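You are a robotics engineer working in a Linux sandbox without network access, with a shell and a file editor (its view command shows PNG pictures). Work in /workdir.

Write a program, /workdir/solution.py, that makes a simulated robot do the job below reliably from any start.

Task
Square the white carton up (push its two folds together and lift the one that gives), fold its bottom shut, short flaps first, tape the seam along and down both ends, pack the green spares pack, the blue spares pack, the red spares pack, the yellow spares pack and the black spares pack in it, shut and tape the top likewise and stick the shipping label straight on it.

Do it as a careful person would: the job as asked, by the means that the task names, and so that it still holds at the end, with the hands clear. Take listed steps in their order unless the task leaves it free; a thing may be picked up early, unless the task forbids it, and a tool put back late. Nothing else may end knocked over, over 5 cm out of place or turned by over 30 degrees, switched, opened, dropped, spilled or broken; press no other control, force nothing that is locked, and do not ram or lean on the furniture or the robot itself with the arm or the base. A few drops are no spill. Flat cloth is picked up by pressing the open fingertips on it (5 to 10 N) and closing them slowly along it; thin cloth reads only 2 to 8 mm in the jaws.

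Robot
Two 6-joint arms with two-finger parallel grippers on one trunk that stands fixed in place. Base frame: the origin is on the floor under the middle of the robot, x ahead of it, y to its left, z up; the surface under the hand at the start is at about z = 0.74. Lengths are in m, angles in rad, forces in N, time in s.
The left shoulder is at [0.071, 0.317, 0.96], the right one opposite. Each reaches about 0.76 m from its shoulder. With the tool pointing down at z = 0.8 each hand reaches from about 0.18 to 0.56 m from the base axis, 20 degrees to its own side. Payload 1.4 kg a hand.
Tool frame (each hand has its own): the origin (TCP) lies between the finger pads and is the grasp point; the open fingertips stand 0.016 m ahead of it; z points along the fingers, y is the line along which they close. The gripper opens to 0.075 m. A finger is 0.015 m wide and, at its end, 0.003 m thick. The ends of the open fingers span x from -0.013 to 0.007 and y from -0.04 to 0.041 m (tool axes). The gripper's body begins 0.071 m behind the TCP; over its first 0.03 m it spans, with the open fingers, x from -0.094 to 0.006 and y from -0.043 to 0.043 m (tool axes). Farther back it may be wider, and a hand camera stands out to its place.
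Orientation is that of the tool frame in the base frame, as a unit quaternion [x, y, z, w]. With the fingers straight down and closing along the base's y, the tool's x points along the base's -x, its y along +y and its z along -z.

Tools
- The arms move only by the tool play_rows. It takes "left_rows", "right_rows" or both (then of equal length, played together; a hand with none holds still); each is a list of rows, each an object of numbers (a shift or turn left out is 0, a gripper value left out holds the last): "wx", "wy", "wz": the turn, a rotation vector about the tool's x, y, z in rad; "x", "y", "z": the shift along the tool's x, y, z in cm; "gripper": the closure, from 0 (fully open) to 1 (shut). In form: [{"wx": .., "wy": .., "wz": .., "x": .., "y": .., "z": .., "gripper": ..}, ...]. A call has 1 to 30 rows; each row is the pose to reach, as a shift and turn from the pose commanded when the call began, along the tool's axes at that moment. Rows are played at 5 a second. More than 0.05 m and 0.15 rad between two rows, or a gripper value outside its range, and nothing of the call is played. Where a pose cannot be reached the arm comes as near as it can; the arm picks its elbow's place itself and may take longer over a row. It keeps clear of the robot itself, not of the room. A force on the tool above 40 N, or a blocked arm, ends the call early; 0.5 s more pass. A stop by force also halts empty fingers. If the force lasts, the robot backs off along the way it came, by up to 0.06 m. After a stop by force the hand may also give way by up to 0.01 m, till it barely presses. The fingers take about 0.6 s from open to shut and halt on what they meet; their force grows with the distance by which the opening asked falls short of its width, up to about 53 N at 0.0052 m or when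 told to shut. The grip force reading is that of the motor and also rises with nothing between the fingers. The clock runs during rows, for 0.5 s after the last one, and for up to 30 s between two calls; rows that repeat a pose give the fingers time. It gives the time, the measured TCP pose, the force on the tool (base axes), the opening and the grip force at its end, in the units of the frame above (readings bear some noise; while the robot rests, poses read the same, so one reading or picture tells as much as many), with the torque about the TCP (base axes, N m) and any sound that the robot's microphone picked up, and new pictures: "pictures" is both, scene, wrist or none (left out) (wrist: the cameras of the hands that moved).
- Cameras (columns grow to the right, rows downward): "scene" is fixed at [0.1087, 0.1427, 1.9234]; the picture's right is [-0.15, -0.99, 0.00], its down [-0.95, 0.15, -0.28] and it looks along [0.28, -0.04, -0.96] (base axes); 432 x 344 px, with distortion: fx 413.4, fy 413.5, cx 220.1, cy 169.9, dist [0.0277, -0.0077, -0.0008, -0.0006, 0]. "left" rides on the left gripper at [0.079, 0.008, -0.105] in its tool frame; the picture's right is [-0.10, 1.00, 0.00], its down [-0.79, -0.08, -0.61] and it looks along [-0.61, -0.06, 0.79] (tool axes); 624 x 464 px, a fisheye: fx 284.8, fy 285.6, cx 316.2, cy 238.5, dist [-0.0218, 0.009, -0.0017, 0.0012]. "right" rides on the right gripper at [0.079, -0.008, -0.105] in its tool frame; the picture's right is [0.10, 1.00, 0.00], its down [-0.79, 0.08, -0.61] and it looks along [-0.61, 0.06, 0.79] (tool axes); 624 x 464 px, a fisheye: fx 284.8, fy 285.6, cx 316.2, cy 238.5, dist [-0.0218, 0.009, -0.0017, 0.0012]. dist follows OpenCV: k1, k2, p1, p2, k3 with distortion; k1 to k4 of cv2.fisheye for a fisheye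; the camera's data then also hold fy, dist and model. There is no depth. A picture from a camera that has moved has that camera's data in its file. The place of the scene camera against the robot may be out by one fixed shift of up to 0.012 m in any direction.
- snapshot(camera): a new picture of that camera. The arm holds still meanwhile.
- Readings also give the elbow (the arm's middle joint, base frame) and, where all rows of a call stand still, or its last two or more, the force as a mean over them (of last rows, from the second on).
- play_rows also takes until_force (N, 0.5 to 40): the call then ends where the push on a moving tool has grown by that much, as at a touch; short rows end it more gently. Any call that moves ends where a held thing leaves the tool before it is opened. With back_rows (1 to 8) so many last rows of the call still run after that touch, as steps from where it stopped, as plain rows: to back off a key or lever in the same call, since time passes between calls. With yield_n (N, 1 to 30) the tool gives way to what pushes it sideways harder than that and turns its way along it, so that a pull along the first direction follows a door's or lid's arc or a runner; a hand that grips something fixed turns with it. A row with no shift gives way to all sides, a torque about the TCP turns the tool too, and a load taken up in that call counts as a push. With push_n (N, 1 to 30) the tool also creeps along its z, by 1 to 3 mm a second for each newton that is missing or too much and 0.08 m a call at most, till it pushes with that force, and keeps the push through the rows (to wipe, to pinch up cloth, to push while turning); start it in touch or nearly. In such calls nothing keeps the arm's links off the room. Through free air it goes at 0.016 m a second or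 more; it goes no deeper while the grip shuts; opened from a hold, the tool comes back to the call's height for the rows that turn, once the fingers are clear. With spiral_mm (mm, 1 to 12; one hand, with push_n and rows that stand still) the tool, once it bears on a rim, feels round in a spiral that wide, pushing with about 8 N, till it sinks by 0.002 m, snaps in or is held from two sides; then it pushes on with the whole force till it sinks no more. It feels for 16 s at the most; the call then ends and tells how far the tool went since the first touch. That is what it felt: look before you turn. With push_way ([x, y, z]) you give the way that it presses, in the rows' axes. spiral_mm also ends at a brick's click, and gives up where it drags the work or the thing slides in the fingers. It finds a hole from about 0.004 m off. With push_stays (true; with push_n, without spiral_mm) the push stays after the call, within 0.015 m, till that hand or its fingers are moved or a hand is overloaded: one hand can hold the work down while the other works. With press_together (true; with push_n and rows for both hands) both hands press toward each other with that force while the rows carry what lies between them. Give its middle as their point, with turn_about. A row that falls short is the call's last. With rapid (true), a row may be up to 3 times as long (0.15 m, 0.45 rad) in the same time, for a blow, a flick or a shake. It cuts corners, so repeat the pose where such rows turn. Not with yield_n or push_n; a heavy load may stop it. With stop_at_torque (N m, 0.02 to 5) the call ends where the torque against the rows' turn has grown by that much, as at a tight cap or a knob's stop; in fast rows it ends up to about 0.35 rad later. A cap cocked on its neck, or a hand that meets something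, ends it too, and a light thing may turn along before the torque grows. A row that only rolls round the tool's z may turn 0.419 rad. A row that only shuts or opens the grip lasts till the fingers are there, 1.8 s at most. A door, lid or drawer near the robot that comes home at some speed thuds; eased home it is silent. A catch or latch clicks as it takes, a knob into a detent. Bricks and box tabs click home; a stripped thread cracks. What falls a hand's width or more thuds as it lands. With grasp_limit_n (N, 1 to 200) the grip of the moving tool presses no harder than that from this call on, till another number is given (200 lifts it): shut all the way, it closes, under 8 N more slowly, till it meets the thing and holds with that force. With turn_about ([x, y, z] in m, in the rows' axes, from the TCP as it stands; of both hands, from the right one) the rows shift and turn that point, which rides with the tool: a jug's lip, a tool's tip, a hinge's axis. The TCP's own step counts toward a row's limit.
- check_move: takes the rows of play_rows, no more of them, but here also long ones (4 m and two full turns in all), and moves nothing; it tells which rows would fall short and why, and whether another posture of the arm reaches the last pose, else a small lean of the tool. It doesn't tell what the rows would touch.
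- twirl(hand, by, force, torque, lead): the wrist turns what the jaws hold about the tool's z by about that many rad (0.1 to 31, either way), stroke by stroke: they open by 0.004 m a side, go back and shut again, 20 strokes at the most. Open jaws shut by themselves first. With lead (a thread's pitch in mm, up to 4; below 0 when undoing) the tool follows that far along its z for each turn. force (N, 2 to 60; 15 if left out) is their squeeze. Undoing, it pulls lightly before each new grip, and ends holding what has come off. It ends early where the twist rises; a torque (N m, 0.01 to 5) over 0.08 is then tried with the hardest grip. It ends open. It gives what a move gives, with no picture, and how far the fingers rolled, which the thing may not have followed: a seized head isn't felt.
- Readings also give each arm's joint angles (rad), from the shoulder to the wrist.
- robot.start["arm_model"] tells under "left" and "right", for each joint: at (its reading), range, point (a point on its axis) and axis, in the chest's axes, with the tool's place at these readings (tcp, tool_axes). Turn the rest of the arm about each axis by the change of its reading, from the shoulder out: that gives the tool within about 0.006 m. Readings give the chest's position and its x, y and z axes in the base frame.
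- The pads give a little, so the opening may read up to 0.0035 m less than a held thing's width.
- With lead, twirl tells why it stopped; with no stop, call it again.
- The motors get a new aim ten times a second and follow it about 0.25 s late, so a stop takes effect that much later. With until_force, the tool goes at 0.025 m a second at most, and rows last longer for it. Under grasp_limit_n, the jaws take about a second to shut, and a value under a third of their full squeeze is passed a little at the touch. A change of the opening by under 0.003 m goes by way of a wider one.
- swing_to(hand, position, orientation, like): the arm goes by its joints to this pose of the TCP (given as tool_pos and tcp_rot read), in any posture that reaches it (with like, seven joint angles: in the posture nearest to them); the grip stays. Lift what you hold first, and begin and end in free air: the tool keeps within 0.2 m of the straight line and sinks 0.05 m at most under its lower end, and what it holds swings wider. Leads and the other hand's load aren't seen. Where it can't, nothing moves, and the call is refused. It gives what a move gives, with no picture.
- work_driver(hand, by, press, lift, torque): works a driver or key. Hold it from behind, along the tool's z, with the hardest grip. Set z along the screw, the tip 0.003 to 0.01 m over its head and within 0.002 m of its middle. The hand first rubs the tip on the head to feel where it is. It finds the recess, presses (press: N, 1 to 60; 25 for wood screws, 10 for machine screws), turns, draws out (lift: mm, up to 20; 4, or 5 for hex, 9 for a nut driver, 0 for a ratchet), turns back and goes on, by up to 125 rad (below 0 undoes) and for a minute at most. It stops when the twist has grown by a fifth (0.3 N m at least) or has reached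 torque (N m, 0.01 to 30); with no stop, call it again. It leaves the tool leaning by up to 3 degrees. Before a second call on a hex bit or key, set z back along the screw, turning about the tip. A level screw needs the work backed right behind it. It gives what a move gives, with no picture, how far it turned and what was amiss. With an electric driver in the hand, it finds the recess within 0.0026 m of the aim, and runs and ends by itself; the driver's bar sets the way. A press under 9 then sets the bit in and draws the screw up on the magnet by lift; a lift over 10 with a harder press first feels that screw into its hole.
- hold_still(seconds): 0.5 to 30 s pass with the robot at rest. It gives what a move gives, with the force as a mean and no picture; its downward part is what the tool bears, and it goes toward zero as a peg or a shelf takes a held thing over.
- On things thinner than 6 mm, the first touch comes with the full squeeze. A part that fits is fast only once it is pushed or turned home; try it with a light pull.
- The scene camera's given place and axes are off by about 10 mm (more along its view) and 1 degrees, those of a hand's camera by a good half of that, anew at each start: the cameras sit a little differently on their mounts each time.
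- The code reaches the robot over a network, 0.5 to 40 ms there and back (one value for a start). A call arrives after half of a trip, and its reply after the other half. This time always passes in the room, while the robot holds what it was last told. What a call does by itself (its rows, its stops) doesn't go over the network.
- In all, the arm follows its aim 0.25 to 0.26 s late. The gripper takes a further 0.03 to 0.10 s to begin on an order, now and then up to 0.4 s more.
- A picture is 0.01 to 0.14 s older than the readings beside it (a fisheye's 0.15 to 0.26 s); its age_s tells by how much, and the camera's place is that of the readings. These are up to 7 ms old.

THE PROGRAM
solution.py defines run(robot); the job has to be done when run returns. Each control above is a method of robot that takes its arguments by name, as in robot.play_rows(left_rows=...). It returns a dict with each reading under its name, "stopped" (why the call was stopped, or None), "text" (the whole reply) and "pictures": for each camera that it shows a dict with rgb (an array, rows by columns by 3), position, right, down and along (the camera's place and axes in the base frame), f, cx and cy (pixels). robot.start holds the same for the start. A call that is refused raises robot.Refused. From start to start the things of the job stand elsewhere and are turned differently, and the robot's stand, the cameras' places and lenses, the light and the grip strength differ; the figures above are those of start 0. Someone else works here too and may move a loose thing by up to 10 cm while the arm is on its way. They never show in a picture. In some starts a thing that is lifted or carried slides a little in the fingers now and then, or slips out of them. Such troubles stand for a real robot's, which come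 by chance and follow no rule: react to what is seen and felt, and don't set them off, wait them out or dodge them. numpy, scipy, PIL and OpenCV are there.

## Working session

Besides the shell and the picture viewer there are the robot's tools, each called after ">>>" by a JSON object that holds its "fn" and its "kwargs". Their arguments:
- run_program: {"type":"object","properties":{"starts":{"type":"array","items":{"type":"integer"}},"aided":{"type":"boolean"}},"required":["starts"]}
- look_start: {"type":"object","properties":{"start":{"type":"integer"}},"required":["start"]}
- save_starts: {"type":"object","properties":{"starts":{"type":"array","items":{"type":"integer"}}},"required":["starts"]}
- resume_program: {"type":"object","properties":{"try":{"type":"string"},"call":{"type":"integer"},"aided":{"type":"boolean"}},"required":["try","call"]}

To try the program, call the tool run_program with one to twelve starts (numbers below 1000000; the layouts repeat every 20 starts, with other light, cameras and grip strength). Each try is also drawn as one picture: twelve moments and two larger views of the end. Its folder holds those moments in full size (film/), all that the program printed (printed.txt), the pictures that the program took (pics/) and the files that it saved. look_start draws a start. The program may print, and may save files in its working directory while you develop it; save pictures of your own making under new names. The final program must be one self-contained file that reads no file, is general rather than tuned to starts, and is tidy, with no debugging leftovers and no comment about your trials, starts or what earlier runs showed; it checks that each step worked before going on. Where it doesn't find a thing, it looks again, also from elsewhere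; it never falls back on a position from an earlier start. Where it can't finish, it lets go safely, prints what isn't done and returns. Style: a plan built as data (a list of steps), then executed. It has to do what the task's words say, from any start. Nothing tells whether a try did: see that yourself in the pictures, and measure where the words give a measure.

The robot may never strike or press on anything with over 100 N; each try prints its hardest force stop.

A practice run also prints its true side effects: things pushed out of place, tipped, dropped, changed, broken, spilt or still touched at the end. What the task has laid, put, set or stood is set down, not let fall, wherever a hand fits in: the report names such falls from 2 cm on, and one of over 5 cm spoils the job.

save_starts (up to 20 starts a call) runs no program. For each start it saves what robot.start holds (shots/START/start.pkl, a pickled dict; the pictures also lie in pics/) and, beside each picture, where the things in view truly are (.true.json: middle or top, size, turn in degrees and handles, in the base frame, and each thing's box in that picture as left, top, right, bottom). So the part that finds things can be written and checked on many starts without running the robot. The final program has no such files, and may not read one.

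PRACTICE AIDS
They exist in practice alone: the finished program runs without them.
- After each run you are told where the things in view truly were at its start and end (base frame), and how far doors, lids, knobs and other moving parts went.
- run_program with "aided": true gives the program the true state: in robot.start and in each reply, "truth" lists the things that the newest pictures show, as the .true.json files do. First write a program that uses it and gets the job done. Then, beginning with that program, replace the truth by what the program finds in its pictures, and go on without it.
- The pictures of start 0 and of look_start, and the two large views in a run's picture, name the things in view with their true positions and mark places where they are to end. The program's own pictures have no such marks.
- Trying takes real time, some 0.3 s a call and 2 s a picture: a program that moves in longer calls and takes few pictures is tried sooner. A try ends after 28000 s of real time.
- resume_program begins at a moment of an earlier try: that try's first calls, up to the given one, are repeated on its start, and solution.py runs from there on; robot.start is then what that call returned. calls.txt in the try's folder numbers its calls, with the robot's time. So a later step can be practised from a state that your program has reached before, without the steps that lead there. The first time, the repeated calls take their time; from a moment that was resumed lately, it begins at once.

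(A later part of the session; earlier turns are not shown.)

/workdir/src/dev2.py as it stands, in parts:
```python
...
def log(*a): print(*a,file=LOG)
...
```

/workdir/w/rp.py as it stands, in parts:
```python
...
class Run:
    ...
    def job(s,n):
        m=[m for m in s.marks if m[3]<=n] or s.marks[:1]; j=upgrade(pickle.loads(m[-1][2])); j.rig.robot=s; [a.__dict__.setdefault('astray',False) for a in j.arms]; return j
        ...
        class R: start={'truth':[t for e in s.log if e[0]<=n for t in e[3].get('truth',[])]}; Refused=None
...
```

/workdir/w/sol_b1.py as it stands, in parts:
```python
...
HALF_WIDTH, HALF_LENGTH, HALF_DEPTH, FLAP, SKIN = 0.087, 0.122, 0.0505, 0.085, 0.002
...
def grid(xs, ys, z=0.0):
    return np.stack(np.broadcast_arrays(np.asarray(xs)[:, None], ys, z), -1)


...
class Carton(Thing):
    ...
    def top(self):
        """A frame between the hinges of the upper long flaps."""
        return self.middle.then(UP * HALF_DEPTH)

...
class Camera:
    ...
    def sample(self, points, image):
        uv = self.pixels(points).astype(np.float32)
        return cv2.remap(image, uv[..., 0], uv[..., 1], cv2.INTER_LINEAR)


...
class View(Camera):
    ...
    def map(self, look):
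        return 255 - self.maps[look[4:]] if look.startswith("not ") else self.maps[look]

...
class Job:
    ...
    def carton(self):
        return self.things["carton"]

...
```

View /workdir/runs/116_start131/film.png

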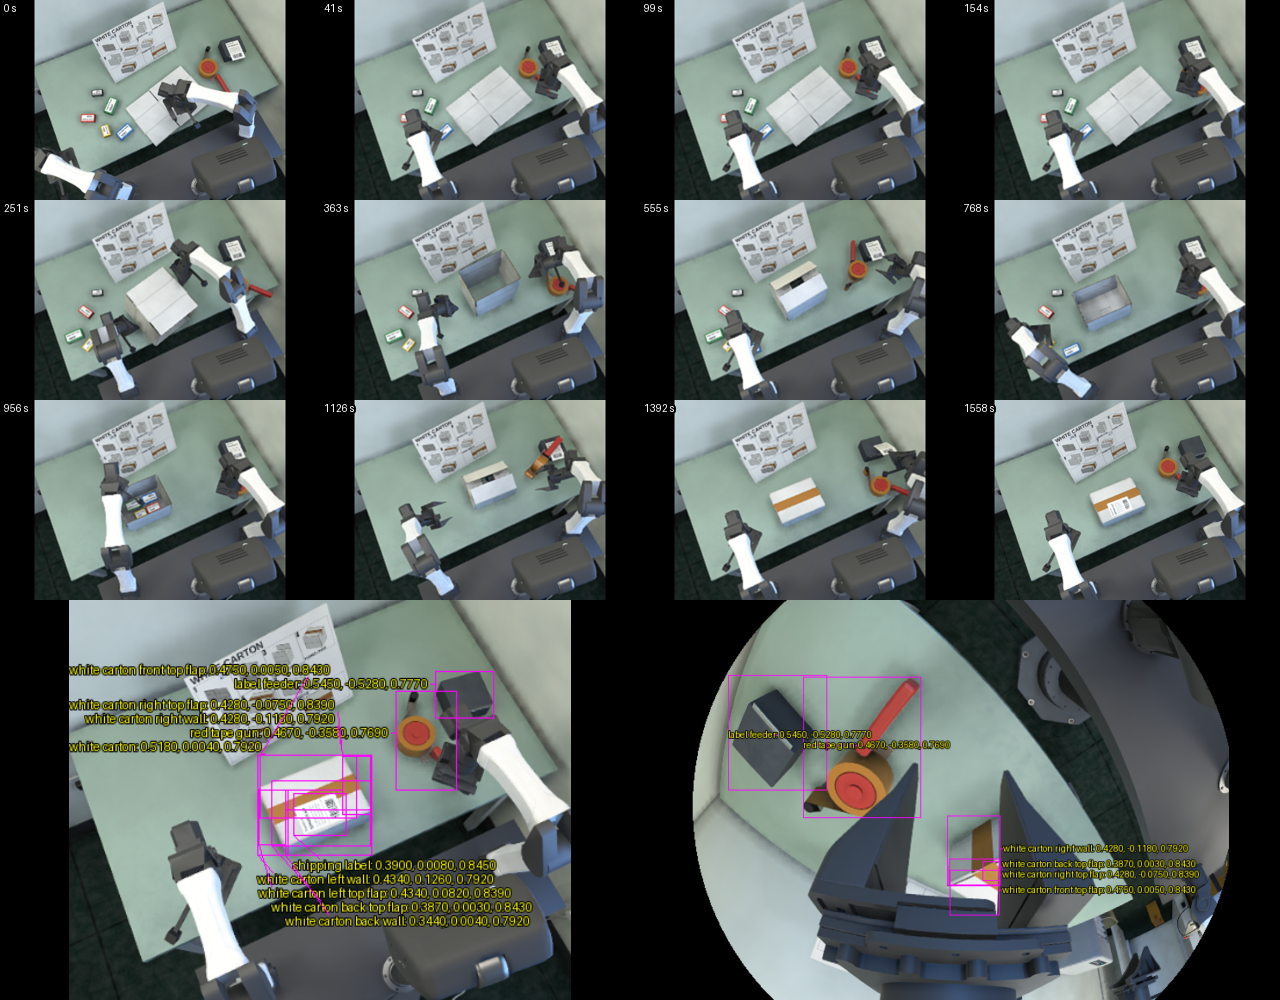

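```bash
cd /workdir; ls runs/116_start131 runs/116_start131/film; cat src/m_label.py; sed -n 1,209p src/g_eyes.py
```

```text
runs/116_start131:
calls.txt
film
film.png
pics
printed.txt
solution.py

runs/116_start131/film:
00_0s.png
01_41s.png
02_99s.png
03_154s.png
04_251s.png
05_363s.png
06_555s.png
07_768s.png
08_956s.png
09_1126s.png
10_1392s.png
11_1558s.png
from l_carton import *


def peel_label(job):
    """Peel the label off its feeder by its free end."""
    right = job.right
    job.rest(job.left)
    knack, gun = label_knack(job.things["feeder"]), job.things["gun"]
    rooms = [job.layout.try_knack(knack, job.carton, {**job.things, "gun": gun.moved(frame)})[0] for frame in (gun.frame, job.gun_home)]
    if rooms[0] < min(rooms[1], knack.enough) - 0.002:
        return_gun(job)
    job.eyes.find(right, "feeder")
    tilt, *hold = job.layout.style(knack)
    offered = offered_label(job.things["feeder"])
    before, *pinch = label_pinching(offered, tilt, *hold)
    job.go({right: before})
    shut, job.label_hold = pinch[-1], hold
    right.burden = np.c_[Frame(shut.p, shut.R).local(shut.spot + DANGLING_LABEL @ offered.R.T), np.full(len(DANGLING_LABEL), 0.02)]
    job.move({right: pinch}, speed=0.03, rest=3)
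    job.move({right: label_holding(offered, LABEL_PEEL, tilt, *hold)}, speed=0.03)


def take_label(job):
    """See that the label comes into the right hand; where it is too thin to be felt, the bare feeder tells."""
    if not job.holds_label():
        peel_label(job)
    if not job.holds_label() or job.right.width < 0.0001 and job.eyes.label_offered(job.right):
        job.right.burden, job.label_hold = NOTHING, None
        raise Trouble("the label is not in the right hand")


def spread_label(job):
    """Lay the held label lengthwise on the near half of the top, its free end first, and pin it there while the hand lets go."""
    (left, right), hold = job.arms, job.label_hold
    job.go({right: label_holding(label_place(job.carton.top), LABEL_LAY, LABEL_TILT, *hold)[0]}, speed=0.15)
    job.eyes.find_carton([left])
    place = label_place(job.carton.top)
    job.move({right: label_holding(place, LABEL_LAY, LABEL_TILT, *hold)}, speed=0.04)
    right.burden, job.label_hold = NOTHING, None
    pin = lambda *style: [dabbing(left, place(X * 0.025), style, up, grip=1) for up in (0.04, 0)]
    over, on = pin(*job.planner.choose(left, "pin the label", DAB_STYLES, pin, touch=["carton"], width=0))
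    job.go({left: over})
    job.move({left: [on, on.but(push=-6 * UP)]}, speed=0.05)
    job.move({right: label_holding(place, [(0, 0.005)], LABEL_TILT, *hold, 0.011)}, rest=2)
    job.move({right: label_holding(place, [(-0.04, 0.007)], LABEL_TILT, *hold, 0.011)}, speed=0.02)
    job.move({right: right.goal.but(UP * 0.05)})
    job.move({left: [on, over]}, speed=0.05)


def lay_label(job):
    """See that the label comes to lie on the carton."""
    if job.holds_label():
        spread_label(job)
    job.eyes.label_slant(locate(job))
    del job.things["feeder"].solids[1:]


def press_label(job):
    """Press the label down all over."""
    left = job.left
    if job.retrying:
        locate(job)
    top, dab = job.carton.top, ((0.02, 0), (0, 0), (0, 10), (0, 10), (0, 0), (0.02, 0))
    job.go({left: label_pressing(left, top, 0.045, 0.04)})
    job.move({left: [label_pressing(left, top, along, *key) for along in np.linspace(0.045, -0.045, 6) for key in dab]}, speed=0.06)
    if abs(job.eyes.label_slant(locate(job))) > 8:
        print("Not done: the shipping label is stuck on, but not straight.")
from d_see import *
from f_plan import *

USUAL_ERRORS = np.r_[0.006, 0.01, 0.012, 0.06, 0.025, 0.04, [0.02] * 3, [0.006] * 3, [0.01] * 3]
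TIP_CORNERS = np.array([[0.0058, side * 0.039, 0.0155] for side in (-1, 1)])
WIDE, CLOSE = (40, 28, 18, 10, 6, 4), (12, 7, 4)
MISFIT = 0.025


class Eyes:
    """Looks with the hands' cameras and keeps the places of the things up to date."""

    def __init__(self, planner):
        self.planner, self.rig, self.things = planner, planner.rig, planner.things
        self.table_colours, self.doubted = {}, None

    def view(self, arm):
        """A new picture by this hand, once it has come to rest, with the robot masked out."""
        self.rig.settle()
        picture = self.rig.robot.snapshot(camera=arm.hand)["pictures"][arm.hand]
        if arm not in self.table_colours:
            self.table_colours[arm] = table_colour(Camera(picture, *arm.camera(arm.q)))
        view = View(arm, picture, self.table_colours[arm])
        own, other = (self.planner.outline(each, each.q) for each in (arm, self.rig.other(arm)))
        view.hide_balls(np.r_[own[UPPER_ARM], other])
        view.hide(corners_of(TRUNK[0]))
        fingers = np.split(own[FINGERS], 2)
        for part in (*fingers, np.r_[fingers[0][-3:], fingers[1][-3:], own[FINGERS.stop:][:6]]):
            view.hide((part[:, None, :3] + (part[:, None, 3:] + 0.002) * block(2)).reshape(-1, 3))
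        return view

    def look(self, arms, target, distance=0.32, slope=55, swing=0, spread=0.0, grip=None):
        """Views of a point, or of one beside it for each hand, from about this far, this steeply and this much from the hand's own side."""
        changes = sorted(product((0, 1, 2, -1), (0, 1, -1, 2), (0, 1, -1, 2, -2), (0, 2, -2)), key=np.linalg.norm)
        options = [(distance + 0.04 * d, slope + 10 * s, swing + 20 * w, 20 * r) for d, s, w, r in changes]
        goals, partner = {}, () if len(arms) == 2 else None
        for arm in arms:
            aim = lambda *option: [self.planner.viewpoint(arm, target + Y * arm.side * spread, *option)]
            goals[arm] = aim(*self.planner.choose(arm, "look", options, aim, partner=partner))[0].but(grip=grip)
            partner = self.planner.posed(arm, goals[arm])
        self.planner.go(goals)
        return [self.view(arm) for arm in arms]

    def fingertips(self, views):
        """The pixels of a hand's open fingertips: the ends of what stays dark in all of its views."""
        light = np.max([view.log[..., 1] for view in views], axis=0)
        tips = []
        for u, v in views[0].pixels(Frame(*views[0].arm.pose(views[0].q))(TIP_CORNERS)).astype(int) - 35:
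            rows, columns = np.nonzero(cv2.resize(light[v:v + 70, u:u + 70], None, fx=4, fy=4, interpolation=cv2.INTER_CUBIC) < -0.45)
            if not len(rows):
                raise Trouble("a fingertip does not show in its hand's pictures")
            tips.append([u + (columns[rows < rows.min() + 6].mean() - 1.5) / 4, v + (rows.min() - 1.5) / 4])
        return np.array(tips)

    def calibrate(self, views, things, reaches):
        """Find how each arm's readings and camera are off, from varied views of the same things."""
        own = {arm: [view for view in views if view.arm is arm] for arm in self.rig.arms}
        tips = {arm: self.fingertips(own[arm]) for arm in own}
        middles = {arm: arm_base(arm.hand) + [0.3, 0, -0.15] for arm in own}

        def place_cameras(errors):
            doubts = []
            for arm, arm_errors in zip(own, np.split(errors, 2)):
                arm.errors = arm_errors
                for view in own[arm]:
                    view.p, view.R = arm.camera(view.q)
                doubts += [arm.errors / USUAL_ERRORS, (view.pixels(Frame(*arm.pose(view.q))(TIP_CORNERS)) - tips[arm]).ravel() / 0.6,
                           (arm.pose(joints_for(arm.hand, middles[arm], DOWN)[0])[0] - middles[arm]) / 0.002]
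            return np.concatenate(doubts)

        matches = fit(views, things, reaches, np.concatenate([arm.errors for arm in own]), place_cameras)
        for arm in own:
            arm.goal = Goal(*arm.pose(arm.aim))
        return matches

    def spot(self, thing, views, low, high, yaws=None):
        """Place a thing where the views show it within an area; gives how well they do, or 0."""
        match, frame = search(views, thing.pattern, low, high, rad(thing.yaws if yaws is None else yaws))
        seen = thing.moved(frame)
        edges = match >= 0.48 and (fit(views, [seen], CLOSE)[0] if thing.outlines else 8)
        if edges < 8:
            return 0
        thing.frame = seen.frame
        return match * edges

    def find(self, arm, name):
        """Look for a thing, whichever way up, round its last place, from one side after another; gives the views that show it."""
        thing, last, views = self.things[name], self.things[name].frame, []
        for distance, slope, swing, within in ((0.28, 65, 0, 0.13), (0.38, 60, 40, 0.25), (0.4, 55, -30, 0.4)):
            views += self.look([arm], last(thing.centre), distance, slope, swing, grip=0)
            scores = {guise: self.spot(guise, views, last.p[:2] - within, last.p[:2] + within) for guise in overturned(name) or [thing]}
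            if max(scores.values()) > 9:
                vars(thing).update(vars(max(scores, key=scores.get)))
                return views
        raise Trouble(f"the {name} is not to be seen")

    def find_inside(self, arm, colour, levels):
        """A pack as it lies in the open carton, on one of these levels, placed in the carton's axes; None if it is not there."""
        carton = self.things["carton"].frame
        for swing in (0, 60):
            view, = views = self.look([arm], carton.p, 0.38, 80, swing, grip=0)
            light, floor = view.log.max(2), carton(grid(np.linspace(-0.07, 0.07), np.linspace(-0.11, 0.11), FLOOR))
            view.maps["black"] = np.uint8(255 * ramp(light - np.quantile(view.sample(floor, light), 0.35), -0.45, -0.75))
            found = []
            for pack, level in product(overturned(colour), levels):
                pattern = [*pack.pattern[:2], ("not " + colour, pack.size[2], patch(*pack.size[:2] / 2 + 0.012, rim=0.006))]
                found.append((*search(views, [(look, height + level, points) for look, height, points in pattern],
                                      carton.p[:2] - [0.07, 0.11], carton.p[:2] + [0.07, 0.11], rad(range(0, 180, 10))), pack, level))
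            match, frame, pack, level = max(found, key=lambda each: each[0])
            if match > 0.5:
                pack.frame = Frame(carton.local(frame.p) + UP * level, carton.R.T @ frame.R)
                return pack

    def confirm(self, arm, name):
        """See from where the hand is that a thing is still there, and exactly where."""
        thing = self.things[name]
        if not self.spot(thing, [self.view(arm)], thing.frame.p[:2] - 0.015, thing.frame.p[:2] + 0.015, np.degrees(thing.frame.yaw) + np.arange(-12, 13, 4)):
            self.find(arm, name)
            raise Trouble(f"the {name} was not where it had been")

    def misfit(self, views, carton, slack=0.0):
        """How much of the views contradicts a supposed carton: table seen in it, and card seen beside it."""
        filled = [corners_of(box, 0.012 + slack) for name, thing in {**self.things, "carton": carton}.items() if name != "table" for box in thing.boxes()]
        table_top = self.things["table"].frame(block([*2 * (HALF_TABLE - 0.06), 0]))
        body = carton.frame(carton.solids[0] - slack * np.sign(carton.solids[0] - carton.centre) * [1, 1, 0])
        wrong, area = 0, 2000
        for view in views:
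            inside = view.within(body) & view.clear
            if carton.raised():
                inside &= ~view.cover(np.vstack(carton.raised()))
            beside = view.cover(table_top) & view.cover(carton.frame(resting((0.5, 0.7, 0.3)))) & ~view.cover(*filled) & view.clear
            tableness = view.maps["table"].astype(int) - view.maps["wall"]
            amiss = inside & (tableness > 100) | beside & (tableness < -150)
            wrong += np.sum(cv2.erode(amiss, np.ones((5, 5))))
            area += np.sum(inside)
        return wrong / area

    def match_carton(self, views, carton, shift):
        """How many points of a carton's outline match the views once it is fitted to them from beside its place, and that fit."""
        carton = carton.but(frame=carton.frame.then([*shift, 0]))
        matches = fit(views, [carton], WIDE)[0]
        return matches * (self.misfit(views, carton) < MISFIT), carton

    def find_carton(self, arms=None, others=()):
        """Look at the carton from one side after another, till it is found as supposed or as one of the others; gives the views."""
        supposed = self.things["carton"]
        for distance, slope, swing in ((0.42, 55, 20), (0.46, 60, 45), (0.46, 65, -10)):
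            views = self.look(arms or self.rig.arms, supposed.frame(supposed.centre * [1, 1, 0]), distance, slope, swing, 0.05)
            for shift in sorted(product((0, -0.08, 0.08), repeat=2), key=np.linalg.norm):
                matches, carton = max((self.match_carton(views, carton, shift) for carton in (supposed, *others)),
                                      key=lambda match: match[0] * (1.3 if match[1].stance == supposed.stance else 1))
                if matches >= 20 * len(views):
                    self.things["carton"] = carton
                    return views
        raise Trouble(f"the carton is not to be seen as it should be ({supposed.stance})")

    def confirm_carton(self, *arms):
        """See from where the hands are that the carton is still there, unless a better look has since settled that doubt."""
        carton = self.things["carton"]
        settled = self.doubted not in (None, carton) and carton.off(self.doubted) < 0.008
        if not settled and self.misfit([self.view(arm) for arm in arms], carton, 0.006) > MISFIT:
            self.doubted = carton
            raise Trouble("the carton was not where it had been")

    def roller_offset(self, arm, along):
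        """How far the tape on the gun's roller is to the side of the seam, seen by a hand that looks along the seam; None if it does not show."""
        view, top, across = self.view(arm), self.things["carton"].top, np.arange(-0.07, 0.07, 0.0005)
        ahead = grid(across, np.linspace(0.03, 0.08, 16), SKIN)
        lines = [top(ahead @ rz(slant) + Y * max(along, -0.065)) for slant in np.linspace(-0.08, 0.08, 9)]
        light = np.transpose([view.sample(points, view.log[..., 1].copy()).mean(1) for points in lines])
        dark = cv2.morphologyEx(light, cv2.MORPH_BLACKHAT, np.ones((17, 1))).max(1) * (np.abs(across) < 0.02)
        seam = across[np.argmax(dark)] if dark.max() > 0.06 else 0
        heights = sorted(np.arange(min(-0.003, 0.4 * (along + HALF_LENGTH)), 0.04, 0.001), key=lambda height: abs(height - 0.003))
        levels = view.sample(top(grid(across, heights, along + 0.012)[..., [0, 2, 1]]), view.map("tape")).T > 100
        spans = [across[level][[0, -1]] - seam for level in levels if level.sum() > np.clip(levels.sum(1).max() - 14, 50, 86)][:12]
        if len(spans) < 5:
            return None
        low, high = np.median(spans, axis=0)
        hidden = TAPE_WIDTH - (high - low)
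        return (low + high + np.sign(low + high) * hidden * (hidden > 0.006)) / 2

    def taped(self, views):
        """The least share of the seam, and of a stretch down either end, that the views show covered with tape."""
        top, shares = self.things["carton"].top, []
        stretches = [(UP, grid([-0.006, 0.006], np.linspace(-0.115, 0.115, 47), SKIN))]
        stretches += [(way, grid([-0.006, 0.006], -np.linspace(0.008, 0.04, 9), way[1] * (HALF_LENGTH + SKIN))[..., [0, 2, 1]]) for way in (Y, -Y)]
        for normal, points in stretches:
            facing = [view for view in views if (top.local(view.p) - points[0, 0]) @ normal > 0.03]
            seen = [np.array([view.shows("tape", top(points + Y * slack)) for view in facing]) for slack in (-0.006, 0, 0.006)]
            shares.append(max(np.sum(each > 0.4) / max(np.isfinite(each).sum(), 1) for each in seen))
        return min(shares)

    def label_offered(self, arm):
        """Look whether the label lies on its feeder."""
        label = self.things["feeder"].frame.then(UP * FEEDER_TOP)
        return np.nanmean(self.look([arm], label.p, 0.3, 60)[0].shows("pale", label(patch(0.035, 0.03, 0.015)[None]))) > 0.5

    def label_slant(self, views):
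        """The angle, in degrees, between the carton's edges and the lines of print on its top."""
        points = grid(np.arange(-0.08, 0.08, 0.001), np.arange(-0.11, 0.11, 0.001), SKIN)
        angles, sharpness, area = np.arange(-45, 45.0), 0, 0
        for view in views:
            light, clear = (view.sample(self.things["carton"].top(points), image) for image in (view.log[..., 0].copy(), view.clear))
            ink = points[(cv2.morphologyEx(light, cv2.MORPH_BLACKHAT, np.ones((11, 11))) > 0.18) & (clear > 0)]
            lines = [np.histogram(ink @ rz(rad(angle))[:, 1], np.arange(-0.1505, 0.15, 0.002))[0] for angle in angles]
            sharpness, area = sharpness + np.sum(np.diff(lines) ** 2, axis=1), max(area, len(ink))
        if area < 400:
            raise Trouble("the label does not show on the carton")
        return angles[np.argmax(sharpness)]
```

```bash
cd /workdir; cat w/rp.py; cat w/pics2.py; tail -75 runs/116_start131/calls.txt | cut -c1-140; ls runs/116_start131/pics | tail -40 | tr '\n' ' '
```

```text
"""offline replay of a run's views"""
import sys; sys.path[:0]=['/workdir/src','/workdir/w']
from dev2 import *
import json
class Run:
    def __init__(s,name):
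        s.d=d=sorted(glob.glob(f'/workdir/runs/{name}*'))[-1]; s.log=pickle.load(open(d+'/log.pkl','rb')); s.marks=pickle.load(open(d+'/job.pkl','rb'))
        snaps=[e for e in s.log if e[1]=='snapshot']; fs=sorted(glob.glob(d+'/pics/*.png'),key=lambda f:int(os.path.basename(f).split('_')[0]))[-len(snaps):]
        s.file={e[0]:f for e,f in zip(snaps,fs)}; s.hand={e[0]:e[2]['camera'] for e in snaps}
    def job(s,n):
        m=[m for m in s.marks if m[3]<=n] or s.marks[:1]; j=upgrade(pickle.loads(m[-1][2])); j.rig.robot=s; [a.__dict__.setdefault('astray',False) for a in j.arms]; return j
    def truth(s,n):
        class R: start={'truth':[t for e in s.log if e[0]<=n for t in e[3].get('truth',[])]}; Refused=None
        return {**(s.marks[0][4] if s.marks else {}),**Spy(R).T}
    def snapshot(s,camera): return {'pictures':{camera:s.pic}}
    def view(s,j,n):
        j.rig.note(dict([e[3] for e in s.log if e[0]<=n and 'clock' in e[3] and 'left_tool_pos' in e[3]][-1],stopped=None,text='')); f=s.file[n]
        s.pic=json.load(open(f[:-4]+'.json')); s.pic['rgb']=cv2.imread(f)[...,::-1]; s.pic.setdefault('f',s.pic.get('fx')); s.n=n; j.rig.settled=True
        return j.eyes.view(getattr(j,s.hand[n]))
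def wire(im,v,corners,col):
    for a,b in corners[v.silhouette(corners)]: cv2.polylines(im,[np.int32(v.pixels(np.linspace(a,b,12))*8)],0,col,1,cv2.LINE_AA,3)
def bgr(v): return np.ascontiguousarray(v.rgb[...,::-1])
def out(ims,cols=2,sc=.8):
    ims=[cv2.resize(i if i.ndim==3 else cv2.cvtColor(i,8),None,fx=sc,fy=sc,interpolation=cv2.INTER_AREA) for i in ims]
    while len(ims)%cols: ims.append(ims[0]*0)
    cv2.imwrite('/workdir/w/a.png',np.vstack([np.hstack(ims[i:i+cols]) for i in range(0,len(ims),cols)]))
def true_pack(T,c): p=make_pack(c); p.frame=standing(*T[c]['centre'][:2],rad(T[c]['yaw'])); return p
def showfit(j,V):
    ims=[]; C=j.carton
    filled=[corners_of(box,0.012) for name,thing in j.things.items() if name!='table' for box in thing.boxes()]
    tt=j.things["table"].frame(block([*2*(HALF_TABLE-.06),0]))
    for v in V:
        im=bgr(v); o=C.outlines[0]
        ins=v.within(C.frame(C.solids[0]))&v.clear; tn=v.maps['table'].astype(int)-v.maps['wall']
        if C.raised(): ins&=~v.cover(np.vstack(C.raised()))
        bes=v.cover(tt)&v.cover(C.frame(resting((0.5,0.7,0.3))))&~v.cover(*filled)&v.clear
        im[(ins&(tn>100))>0]=(0,255,0); im[(bes&(tn<-150))>0]=(255,0,255)
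        wire(im,v,C.frame(o[0]),(0,0,255)); e,r=v.edges(C.frame,o,6)
        for u in v.pixels(v.p+r@v.R.T): cv2.circle(im,np.int32(u+.5).tolist(),1,(255,255,0),-1)
        ims.append(im)
    return ims
import sys,glob,cv2,numpy as np,os
d=sorted(glob.glob(f'/workdir/runs/{sys.argv[1]}*'))[-1]
sn=[int(l.split()[0]) for l in open(d+'/calls.txt') if 'snapshot' in l]; fs=sorted(glob.glob(d+'/pics/*.png'),key=lambda f:int(os.path.basename(f).split('_')[0]))[-len(sn):]; F=dict(zip(sn,fs))
sc=float(([a[1:] for a in sys.argv[2:] if a[0]=='s'] or [.66])[0])
ims=[cv2.resize(cv2.imread(F[int(a)]),None,fx=sc,fy=sc,interpolation=cv2.INTER_AREA) for a in sys.argv[2:] if a[0]!='s']; c=min(len(ims),int(2/sc))
while len(ims)%c: ims.append(ims[0]*0)
cv2.imwrite('a.png',np.vstack([np.hstack(ims[i:i+c]) for i in range(0,len(ims),c)]))
746 1407.4 s play_rows
747 1412.0 s play_rows
748 1412.7 s play_rows
749 1414.3 s play_rows
750 1415.4 s play_rows
751 1418.2 s play_rows
752 1419.1 s play_rows
753 1420.7 s play_rows
754 1425.3 s play_rows
755 1426.0 s play_rows
756 1427.1 s hold_still
757 1427.1 s snapshot
758 1427.2 s snapshot
759 1432.0 s play_rows
760 1432.9 s play_rows
761 1437.8 s play_rows
762 1438.8 s play_rows
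763 1439.8 s hold_still
764 1439.8 s snapshot
765 1439.9 s snapshot
766 1444.8 s play_rows
767 1445.7 s play_rows
768 1450.6 s play_rows
769 1451.5 s play_rows
770 1452.6 s hold_still
771 1452.6 s snapshot
772 1452.7 s snapshot
773 1457.5 s play_rows
774 1458.5 s play_rows
775 1463.1 s play_rows
776 1464.0 s play_rows
777 1465.0 s hold_still
778 1465.1 s snapshot
779 1465.2 s snapshot
780 1469.8 s play_rows
781 1471.8 s play_rows
782 1478.4 s play_rows
783 1483.7 s play_rows
784 1488.5 s play_rows
785 1490.5 s play_rows
786 1491.5 s hold_still
787 1491.6 s snapshot
788 1491.7 s snapshot
789 1496.5 s play_rows
790 1497.4 s play_rows
791 1502.1 s play_rows
792 1503.1 s play_rows
793 1504.1 s hold_still
794 1504.1 s snapshot
795 1504.2 s snapshot
796 1508.8 s play_rows
797 1510.8 s play_rows
798 1517.4 s play_rows
799 1522.7 s play_rows
800 1527.4 s play_rows
801 1529.4 s play_rows
802 1530.4 s hold_still
803 1530.4 s snapshot
804 1530.5 s snapshot
805 1535.3 s play_rows
806 1536.2 s play_rows
807 1540.8 s play_rows
808 1541.7 s play_rows
809 1542.8 s hold_still
810 1542.8 s snapshot
811 1544.7 s play_rows
812 1545.8 s play_rows
813 1547.0 s play_rows
814 1550.6 s play_rows
815 1552.6 s play_rows
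816 1553.4 s play_rows
817 1554.9 s play_rows
818 1556.0 s hold_still
819 1556.0 s snapshot
820 1557.9 s play_rows
787_left.json 787_left.png 788_right.json 788_right.png 794_right.json 794_right.png 804_left.json 804_left.png 816_left.json 816_left.png 817_right.json 817_right.png 823_left.json 823_left.png 824_right.json 824_right.png 830_left.json 830_left.png 831_right.json 831_right.png 838_left.json 838_left.png 839_right.json 839_right.png 847_left.json 847_left.png 848_right.json 848_right.png 854_left.json 854_left.png 855_right.json 855_right.png 863_left.json 863_left.png 864_right.json 864_right.png 871_right.json 871_right.png 880_right.json 880_right.png 
```

View /workdir/runs/116_start131/film/09_1126s.png

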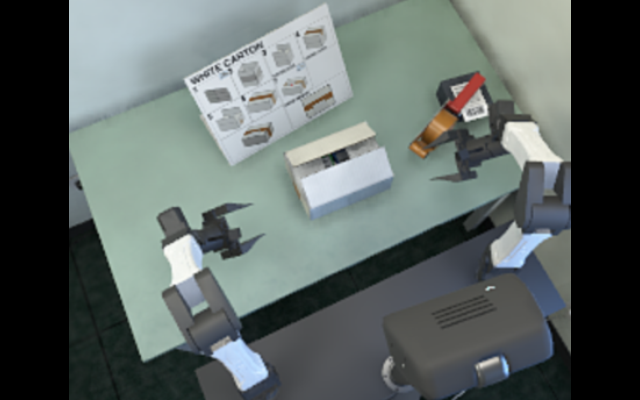

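```bash
cd /workdir/w; python pics2.py 116_start131 757 758 778 779 s1
```

```text
(no output)
```

View /workdir/w/a.png

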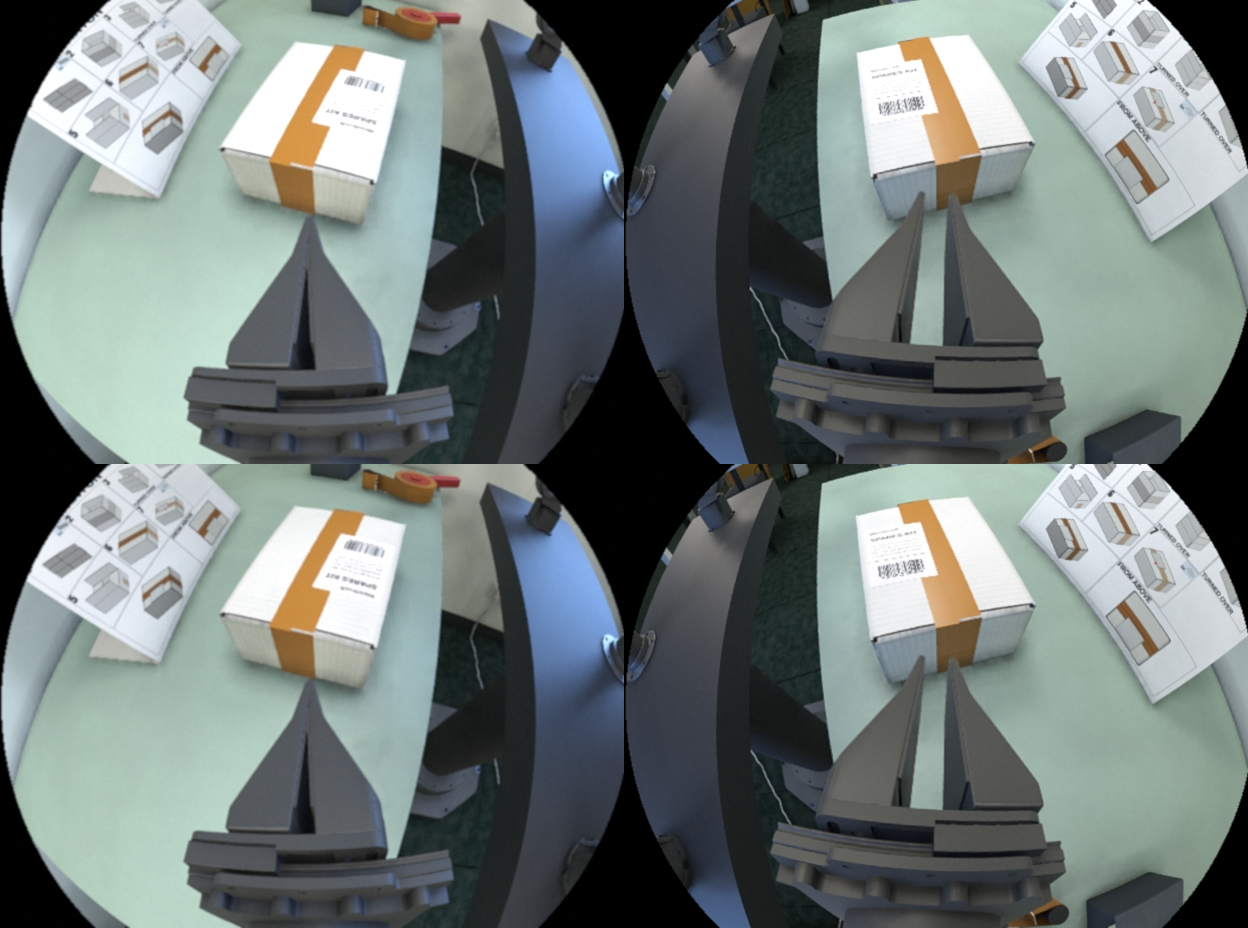

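```bash
cd /workdir/w; cat > lab.py <<'E'
from rp import *
for d in sorted(glob.glob('/workdir/runs/115_*'))+sorted(glob.glob('/workdir/runs/10[0-9]_*')):
    n=os.path.basename(d)
    try: R=Run(n)
    except Exception as e: continue
    ms={m[1]:m[3] for m in R.marks}
    if not any('label down' in str(m[:2]) for m in R.marks): continue
    o=n
    for key in ('labelled','label down'):
      for m in R.marks:
        if key in str(m[:2]):
            j=R.job(m[3]); sn=[k for k in R.file if k<=m[3]][-2:]
            V=[R.view(j,k) for k in sn]
            points = grid(np.arange(-0.08, 0.08, 0.001), np.arange(-0.11, 0.11, 0.001), SKIN)
            o+=' | '+key
            for view in V:
                light, clear = (view.sample(j.carton.top(points), image) for image in (view.log[..., 0].copy(), view.clear))
                bh=cv2.morphologyEx(light, cv2.MORPH_BLACKHAT, np.ones((11, 11)))
                o+=' '+str([int(((bh>t)&(clear>0)).sum()) for t in (.18,.12)])
    print(o)
E
python lab.py
cat > fin.py <<'E'
"""fin.py RUNPREFIX: the carton after the bottom is taped and at the end, in each try"""
import sys,glob,cv2,numpy as np,os
rows=[]
for d in sorted(glob.glob(f'/workdir/runs/{sys.argv[1]}*')):
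    fs=sorted(glob.glob(d+'/pics/*.png'),key=lambda f:int(os.path.basename(f).split('_')[0]))
    num=lambda f:int(os.path.basename(f).split('_')[0])
    pairs=[(a,b) for a,b in zip(fs,fs[1:]) if 'left' in a and 'right' in b and num(b)==num(a)+1]
    def tape(f):
        im=cv2.imread(f)[20:240,190:430]; h=cv2.cvtColor(im,cv2.COLOR_BGR2HSV); return ((h[...,0]>8)&(h[...,0]<22)&(h[...,1]>120))[50:].sum()
    tp=[min(map(tape,p))>1200 for p in pairs]
    k=next(i for i in range(3,len(tp)) if tp[i])
    ims=[cv2.imread(f)[10:250,180:440] for f in pairs[k]+pairs[-1]]
    im=cv2.resize(np.hstack(ims),None,fx=.68,fy=.68,interpolation=cv2.INTER_AREA); cv2.putText(im,d.split('start')[-1],(2,16),0,.55,(0,0,255),2); rows.append(im)
if len(rows)%2: rows.append(rows[0]*0)
cv2.imwrite('a.png',np.vstack([np.hstack(rows[i:i+2]) for i in range(0,len(rows),2)]))
E
python fin.py 116_
```

```text
115_start115 | labelled [0, 0] [0, 0] | label down [899, 1278] [427, 960]
115_start119 | labelled [0, 0] [0, 0] | label down [887, 1285] [549, 1005]
115_start120 | labelled [0, 0] [0, 37] | label down [876, 1426] [1062, 1667]
115_start121 | labelled [37, 98] [0, 6] | label down [813, 1142] [254, 684]
115_start124 | labelled [0, 0] [32, 95] | label down [743, 1059] [733, 1203]
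115_start125 | labelled [126, 150] [0, 0] | label down [957, 1429] [715, 1271]
115_start126 | labelled [20, 59] [0, 0] | label down [891, 1354] [501, 913]
115_start127 | labelled [0, 0] [0, 0] | label down [730, 1096] [491, 929]
115_start130 | labelled [26, 52] [0, 0] | label down [1015, 1607] [283, 666]
102_start80 | labelled [46, 55] [0, 0] | label down [1081, 1709] [721, 1273]
102_start81 | labelled [0, 0] [0, 0] | label down [588, 896] [355, 822]
102_start82 | labelled [0, 3] [0, 0] | label down [612, 886] [585, 1002]
102_start83 | labelled [48, 56] [0, 0] | label down [727, 1174] [307, 665]
102_start90 | labelled [0, 0] [0, 0] | label down [1081, 1754] [336, 786]
102_start95 | labelled [0, 0] [0, 0] | label down [774, 1290] [255, 510]
102_start96 | labelled [0, 0] [0, 0] | label down [681, 1012] [201, 574]
102_start98 | labelled [33, 78] [0, 54] | label down [951, 1466] [326, 797]
102_start99 | labelled [0, 0] [13, 87] | label down [889, 1276] [244, 622]
104_start85 | labelled [32, 56] [0, 0] | label down [902, 1411] [608, 1144]
104_start87 | labelled [0, 0] [0, 0] | label down [660, 989] [808, 1322]
104_start89 | labelled [0, 0] [0, 0] | label down [1096, 1805] [714, 1170]
104_start91 | labelled [0, 2] [0, 0] | label down [859, 1385] [469, 845]
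104_start92 | labelled [40, 56] [0, 0] | label down [651, 942] [538, 969]
104_start93 | labelled [0, 0] [0, 68] | label down [555, 862] [309, 739]
104_start97 | labelled [0, 0] [0, 0] | label down [886, 1368] [234, 654]
104_start98 | labelled [4, 21] [0, 52] | label down [963, 1517] [355, 802]
105_start100 | labelled [161, 177] [0, 0] | label down [686, 993] [622, 1081]
105_start101 | labelled [0, 49] [0, 0] | label down [681, 1044] [755, 1209]
105_start103 | labelled [0, 0] [0, 0] | label down [464, 756] [195, 440]
105_start104 | labelled [0, 0] [0, 0] | label down [869, 1294] [1130, 1817]
105_start106 | labelled [0, 0] [0, 0] | label down [585, 868] [397, 797]
105_start107 | labelled [0, 0] [0, 0] | label down [761, 1320] [662, 1354]
105_start88 | labelled [0, 0] [0, 0] | label down [571, 868] [620, 1039]
```

View /workdir/w/a.png

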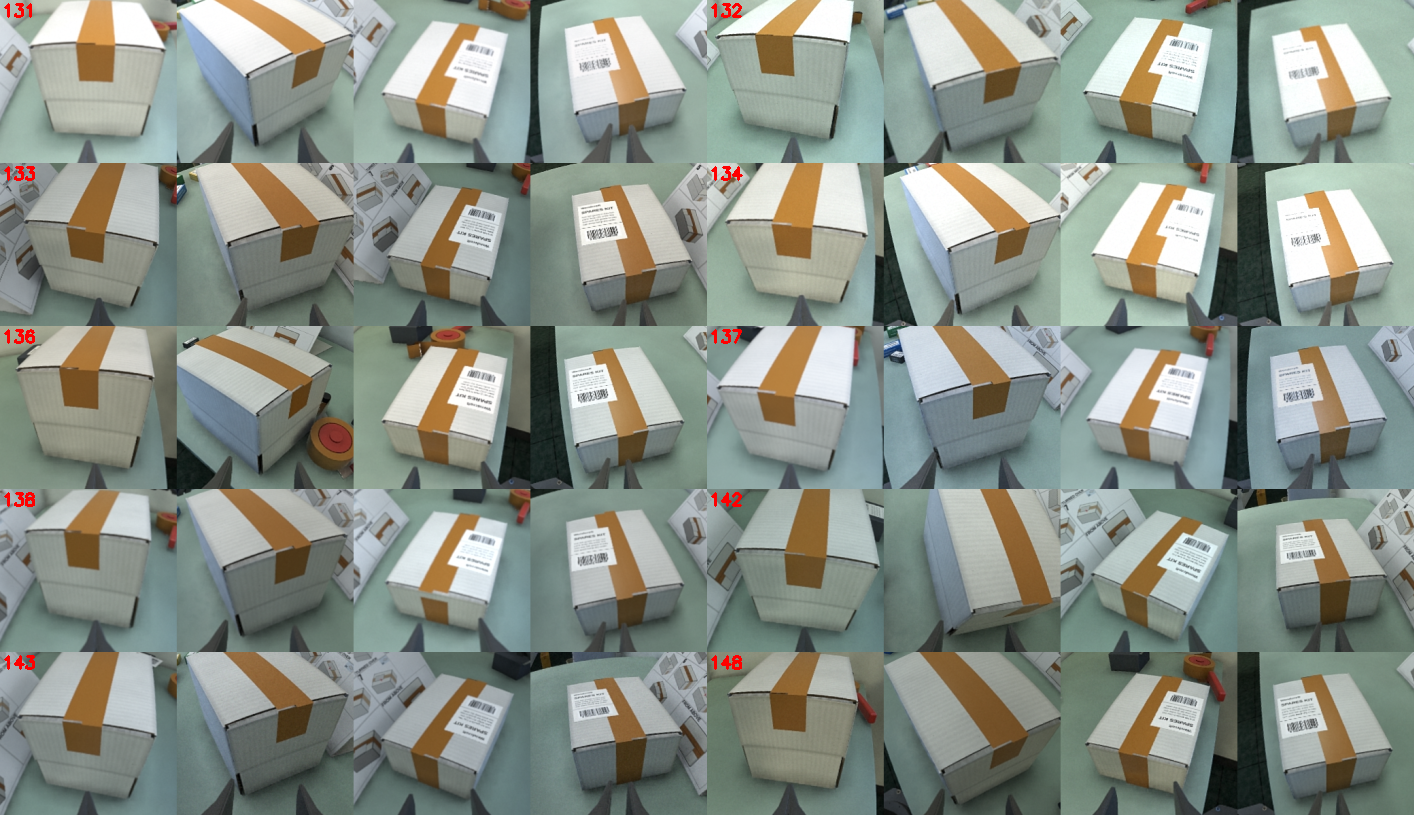

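```bash
cd /workdir/w; awk '$1>440' ../runs/116_start138/calls.txt | grep -n -v "play_rows$" | cut -c1-120 | tr '\n' ';'; cat ../runs/116_start138/printed.txt; sed -n 95,195p ../src/h_poses.py
```

```text
3:443 840.2 s hold_still;4:444 840.2 s snapshot;7:447 847.8 s hold_still;8:448 847.8 s snapshot;14:454 859.8 s hold_still;15:455 859.8 s snapshot;20:460 874.5 s hold_still;21:461 874.5 s snapshot;40:480 932.1 s hold_still;41:481 932.1 s snapshot;42:482 932.1 s snapshot;44:484 934.3 s hold_still;45:485 934.3 s snapshot;46:486 934.4 s snapshot;51:491 947.0 s hold_still;52:492 947.0 s snapshot;53:493 947.1 s snapshot;55:495 949.1 s hold_still;56:496 949.1 s snapshot;57:497 949.2 s snapshot;59:499 951.3 s hold_still;60:500 951.4 s snapshot;61:501 951.5 s snapshot;63:503 955.2 s hold_still;64:504 955.2 s snapshot;65:505 955.3 s snapshot;70:510 964.8 s hold_still;71:511 964.8 s snapshot;72:512 964.9 s snapshot;77:517 979.0 s hold_still;78:518 979.1 s snapshot;86:526 1009.9 s hold_still;87:527 1009.9 s snapshot;98:538 1033.6 s hold_still;99:539 1033.6 s snapshot;100:540 1033.7 s snapshot;107:547 1060.1 s hold_still;108:548 1060.1 s snapshot;109:549 1060.2 s snapshot;113:553 1069.0 s hold_still;114:554 1069.0 s snapshot;122:562 1082.9 s hold_still;123:563 1082.9 s snapshot;Trouble: the tape does not cover the seam and both ends.
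The carton is packed, taped and labelled.

def bending(frame, slant, out=0.0, up=0.0, style=(0, 0), **more):
    """The right fingers, a little apart, round the lifted fold."""
    return aimed(frame, lifted_fold(slant) + [0, -out, up], beside_fold(-1, min(45, 88 - slant / 2), *style), [0, -0.002, 0.008], **more)


def clamping(arm, middle, slope, out=0.0, force=0.0, grip=None):
    """Spread fingertips against the middle of an end wall; for lifting they lean far enough for their pads to bear."""
    return aimed(middle, Y * arm.side * (HALF_LENGTH + 0.005 + out), inward(arm, *slope, 1), push=-Y * arm.side * force, grip=grip)


def hoisting(arm, carton, up=0.0, **more):
    """The fingers either side of the hand's own short flap, which stands up."""
    return aimed(carton.top.then(Y * arm.side * HALF_LENGTH, carton.skew), UP * (0.064 + up), ry(rad(143)), (0, 0, 0), **more)


def on_flap(name, angle, radius, off=0.0):
    """A point on the outside of an upper flap that is bent in by an angle, and that side's normal, in the axes of the top."""
    way, c, s = FLAP_WAYS[name], np.cos(rad(angle)), np.sin(rad(angle))
    normal = way * c + UP * s
    return way * [HALF_WIDTH, HALF_LENGTH, 0] + UP * SHORT_HINGE * abs(way[1]) + (UP * c - way * s) * radius + normal * off, normal


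def folding(arm, top, angle, off=0.0, force=0.0, grip=None):
    """Shut fingertips on the hand's own short flap."""
    spot, normal = on_flap(arm.hand, angle, 0.06, 0.004 + off)
    R = inward(arm, np.interp(angle, [0, 70], [150, 175]), np.interp(angle, [0, 120], [52, 32]), -1)
    return aimed(top, spot, R, push=-normal * force, grip=grip)


def sinking(arm, top, up=0.0, across=-0.036, force=0.0, grip=None):
    """The slanting edges of the right fingers level across both short flaps, clear of the sweep of the far flap."""
    return aimed(top, [across, 0.055, SHORT_HINGE - 0.004 + up], inward(arm, 180, 42, 1), push=-UP * force, grip=grip)


def pinching(arm, top, flap, style, angle, out=0.0, off=0.0, **more):
    """The left fingers round the end of a long flap."""
    R = inward(arm, 180 - FLAP_WAYS[flap][0] * max(angle, PINCH_FROM), *style)
    return aimed(top, on_flap(flap, angle, 0.064, off)[0] + Y * (0.11 + out), R, (0, 0, 0), **more)


def creasing(arm, top, flap, angle, off=0.0, force=0.0, grip=None):
    """The shut right fingertips on a long flap."""
    return aimed(top, on_flap(flap, angle, 0.064, SKIN + off)[0] - Y * 0.07, inward(arm, 165, 18, 1), push=-UP * force, grip=grip)


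def straddling(arm, top, up=0.0, force=0.0, out=0.0, grip=None):
    """The open left fingers on both long flaps, either side of the seam."""
    return aimed(top, [0, 0.085 + out, SKIN + up], inward(arm, np.interp(up, [0.02, 0.07], [180, 168]), 22, -1), push=-UP * force, grip=grip)


def dabbing(arm, spot, style, up=0.0, force=0.0, grip=None):
    """Shut fingertips on a level face."""
    return Goal(spot + UP * up, outward(arm, spot, *style), TIP, -UP * force, grip)


def anchoring(arm, carton, along, *style):
    """The left fingertips over the near flap, and pressing on it, with the arm reaching across the right one."""
    return [dabbing(arm, carton.top([-0.065, along, SKIN]), style, *key) for key in ((0.03, 0), (0, 0), (0, 13))]


def taping_grasp(stance, aside=0.0):
    """The grasp on the tape gun; if that has to be aimed far off the seam, it has turned in the fingers."""
    turned = (aside - np.clip(aside, -0.01, 0.01)) / (ROLLER[0] - TAPING_HOLD)
    return Frame([TAPING_HOLD, 0, ROLL[2]], ry(rad(TAPING_TILTS[stance]) + turned) @ rz(np.pi) @ DOWN)


def taping(carton, way, aside=0.0):
    """The gun along a way, aimed off the seam by as much as the arm and the carton give sideways there."""
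    grasp = taping_grasp(carton.stance, aside)
    across = lambda y: aside + TAPING_AIMS[carton.stance] + np.interp(y, [-0.136, 0.03, 0.085, 0.136], [0.005, 0, -0.007, 0.007])
    return [aimed(carton.top, [across(y), y, z], axes(-X, rx(rad(lean)) @ -UP) @ grasp.R, grasp.local(ROLLER), [0, along, -down])
            for y, z, lean, along, down in way]


def label_place(top):
    return top.then([LABEL_SPOT, 0, SKIN], rz(np.pi / 2))


def label_pressing(arm, top, along, up=0.0, force=0.0):
    """The left fingertips, spread across the label on the carton."""
    return aimed(label_place(top), [along, 0, up], rz(-np.pi / 2) @ inward(arm, 180, 10, -1), push=-UP * force, grip=closure_for(0.045))


def offered_label(feeder):
    return feeder.frame.then(UP * FEEDER_TOP)


def label_holding(frame, way, tilt, slew, camera, gap=0.0):
    """The right fingertips, this far apart, with the lower one under the near end of a label that lies in this frame."""
    R = ry(rad(tilt)) @ rz(rad(slew)) @ axes(X, -Y * camera)
    return [aimed(frame, [LABEL_PINCH + along, 0, up], R, TIP + Y * camera * gap / 2, grip=closure_for(gap)) for along, up in way]


def label_pinching(frame, tilt, *hold):
    """In under the label's free end, up with it till it slopes like the fingers, and shut on it."""
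    depth = 0.006 + 0.016 * np.tan(rad(tilt))
    gaps = np.linspace((depth + 0.012) / np.cos(rad(tilt)), 0, 6)
    lifted = LABEL_BEND * (1 - np.cos(rad(tilt))) / 2, LABEL_BEND * np.sin(rad(tilt))
    return (label_holding(frame, [(-0.036, -depth), (0, -depth), (0, 0)], tilt, *hold, gaps[0])
            + [label_holding(frame, [lifted], tilt, *hold, gap)[0] for gap in gaps])
```

```bash
cd /workdir/w; python pics2.py 116_start138 481 485 496 500 s1; grep -n -B2 -A3 "^TAPE_" ../src/h_poses.py | cut -c1-220
```

```text
18-
19-# The roller's way: along the seam, height over the top, the gun's lean, push along the seam, push down.
20:TAPE_SIGHT = [(-0.16, 0.045, 15, 0, 0), (-0.158, 0.012, 15, 0, 0)]
21:TAPE_START = [(-0.17, 0.01, 10, 0, 0), (-0.17, -0.056, 10, 0, 0)]
22:TAPE_STICK = [(-0.14, -0.056, 15, 0, 0), (-0.136, -0.056, 15, 7, 0)]
23:TAPE_UP = [(-0.136, -0.013, 15, 7, 0), (-0.138, -0.01, 15, 0, 0), (-0.142, 0.004, 15, 0, 0), (-0.134, 0.025, 15, 0, 0), (-0.108, 0.026, 15, 0, 0),
24-           (-0.108, 0.014, 15, 0, 7), (-0.06, 0.014, 15, 0, 7), (0, 0.014, 25, 0, 6.5), (0.03, 0.014, 32, 0, 6.5)]
25:TAPE_ON = [(0.06, 0.014, 0, 1, 7), (0.085, 0.014, -66, 1.5, 6)]
26:TAPE_DOWN = [(0.11, 0.014, -66, 2.5, 6), (0.114, 0.022, -67, 0, 0), (0.142, 0.018, -59, 0, 0), (0.146, -0.012, -54, 0, 0),
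27-             (0.136, -0.012, -54, -8, 0), (0.136, -0.02, -54, -8, 2), (0.136, -0.058, -54, -8, 2)]
28:TAPE_EASE = [(0.143, -0.058, -54, 0, 0)]
29:TAPE_CUT = [(0.16, -0.058, -30, 0, 0), (0.24, -0.04, -16, 0, 0)]
30-
31-
32-def aimed(frame, spot, R, point=TIP, push=(0, 0, 0), grip=None):
```

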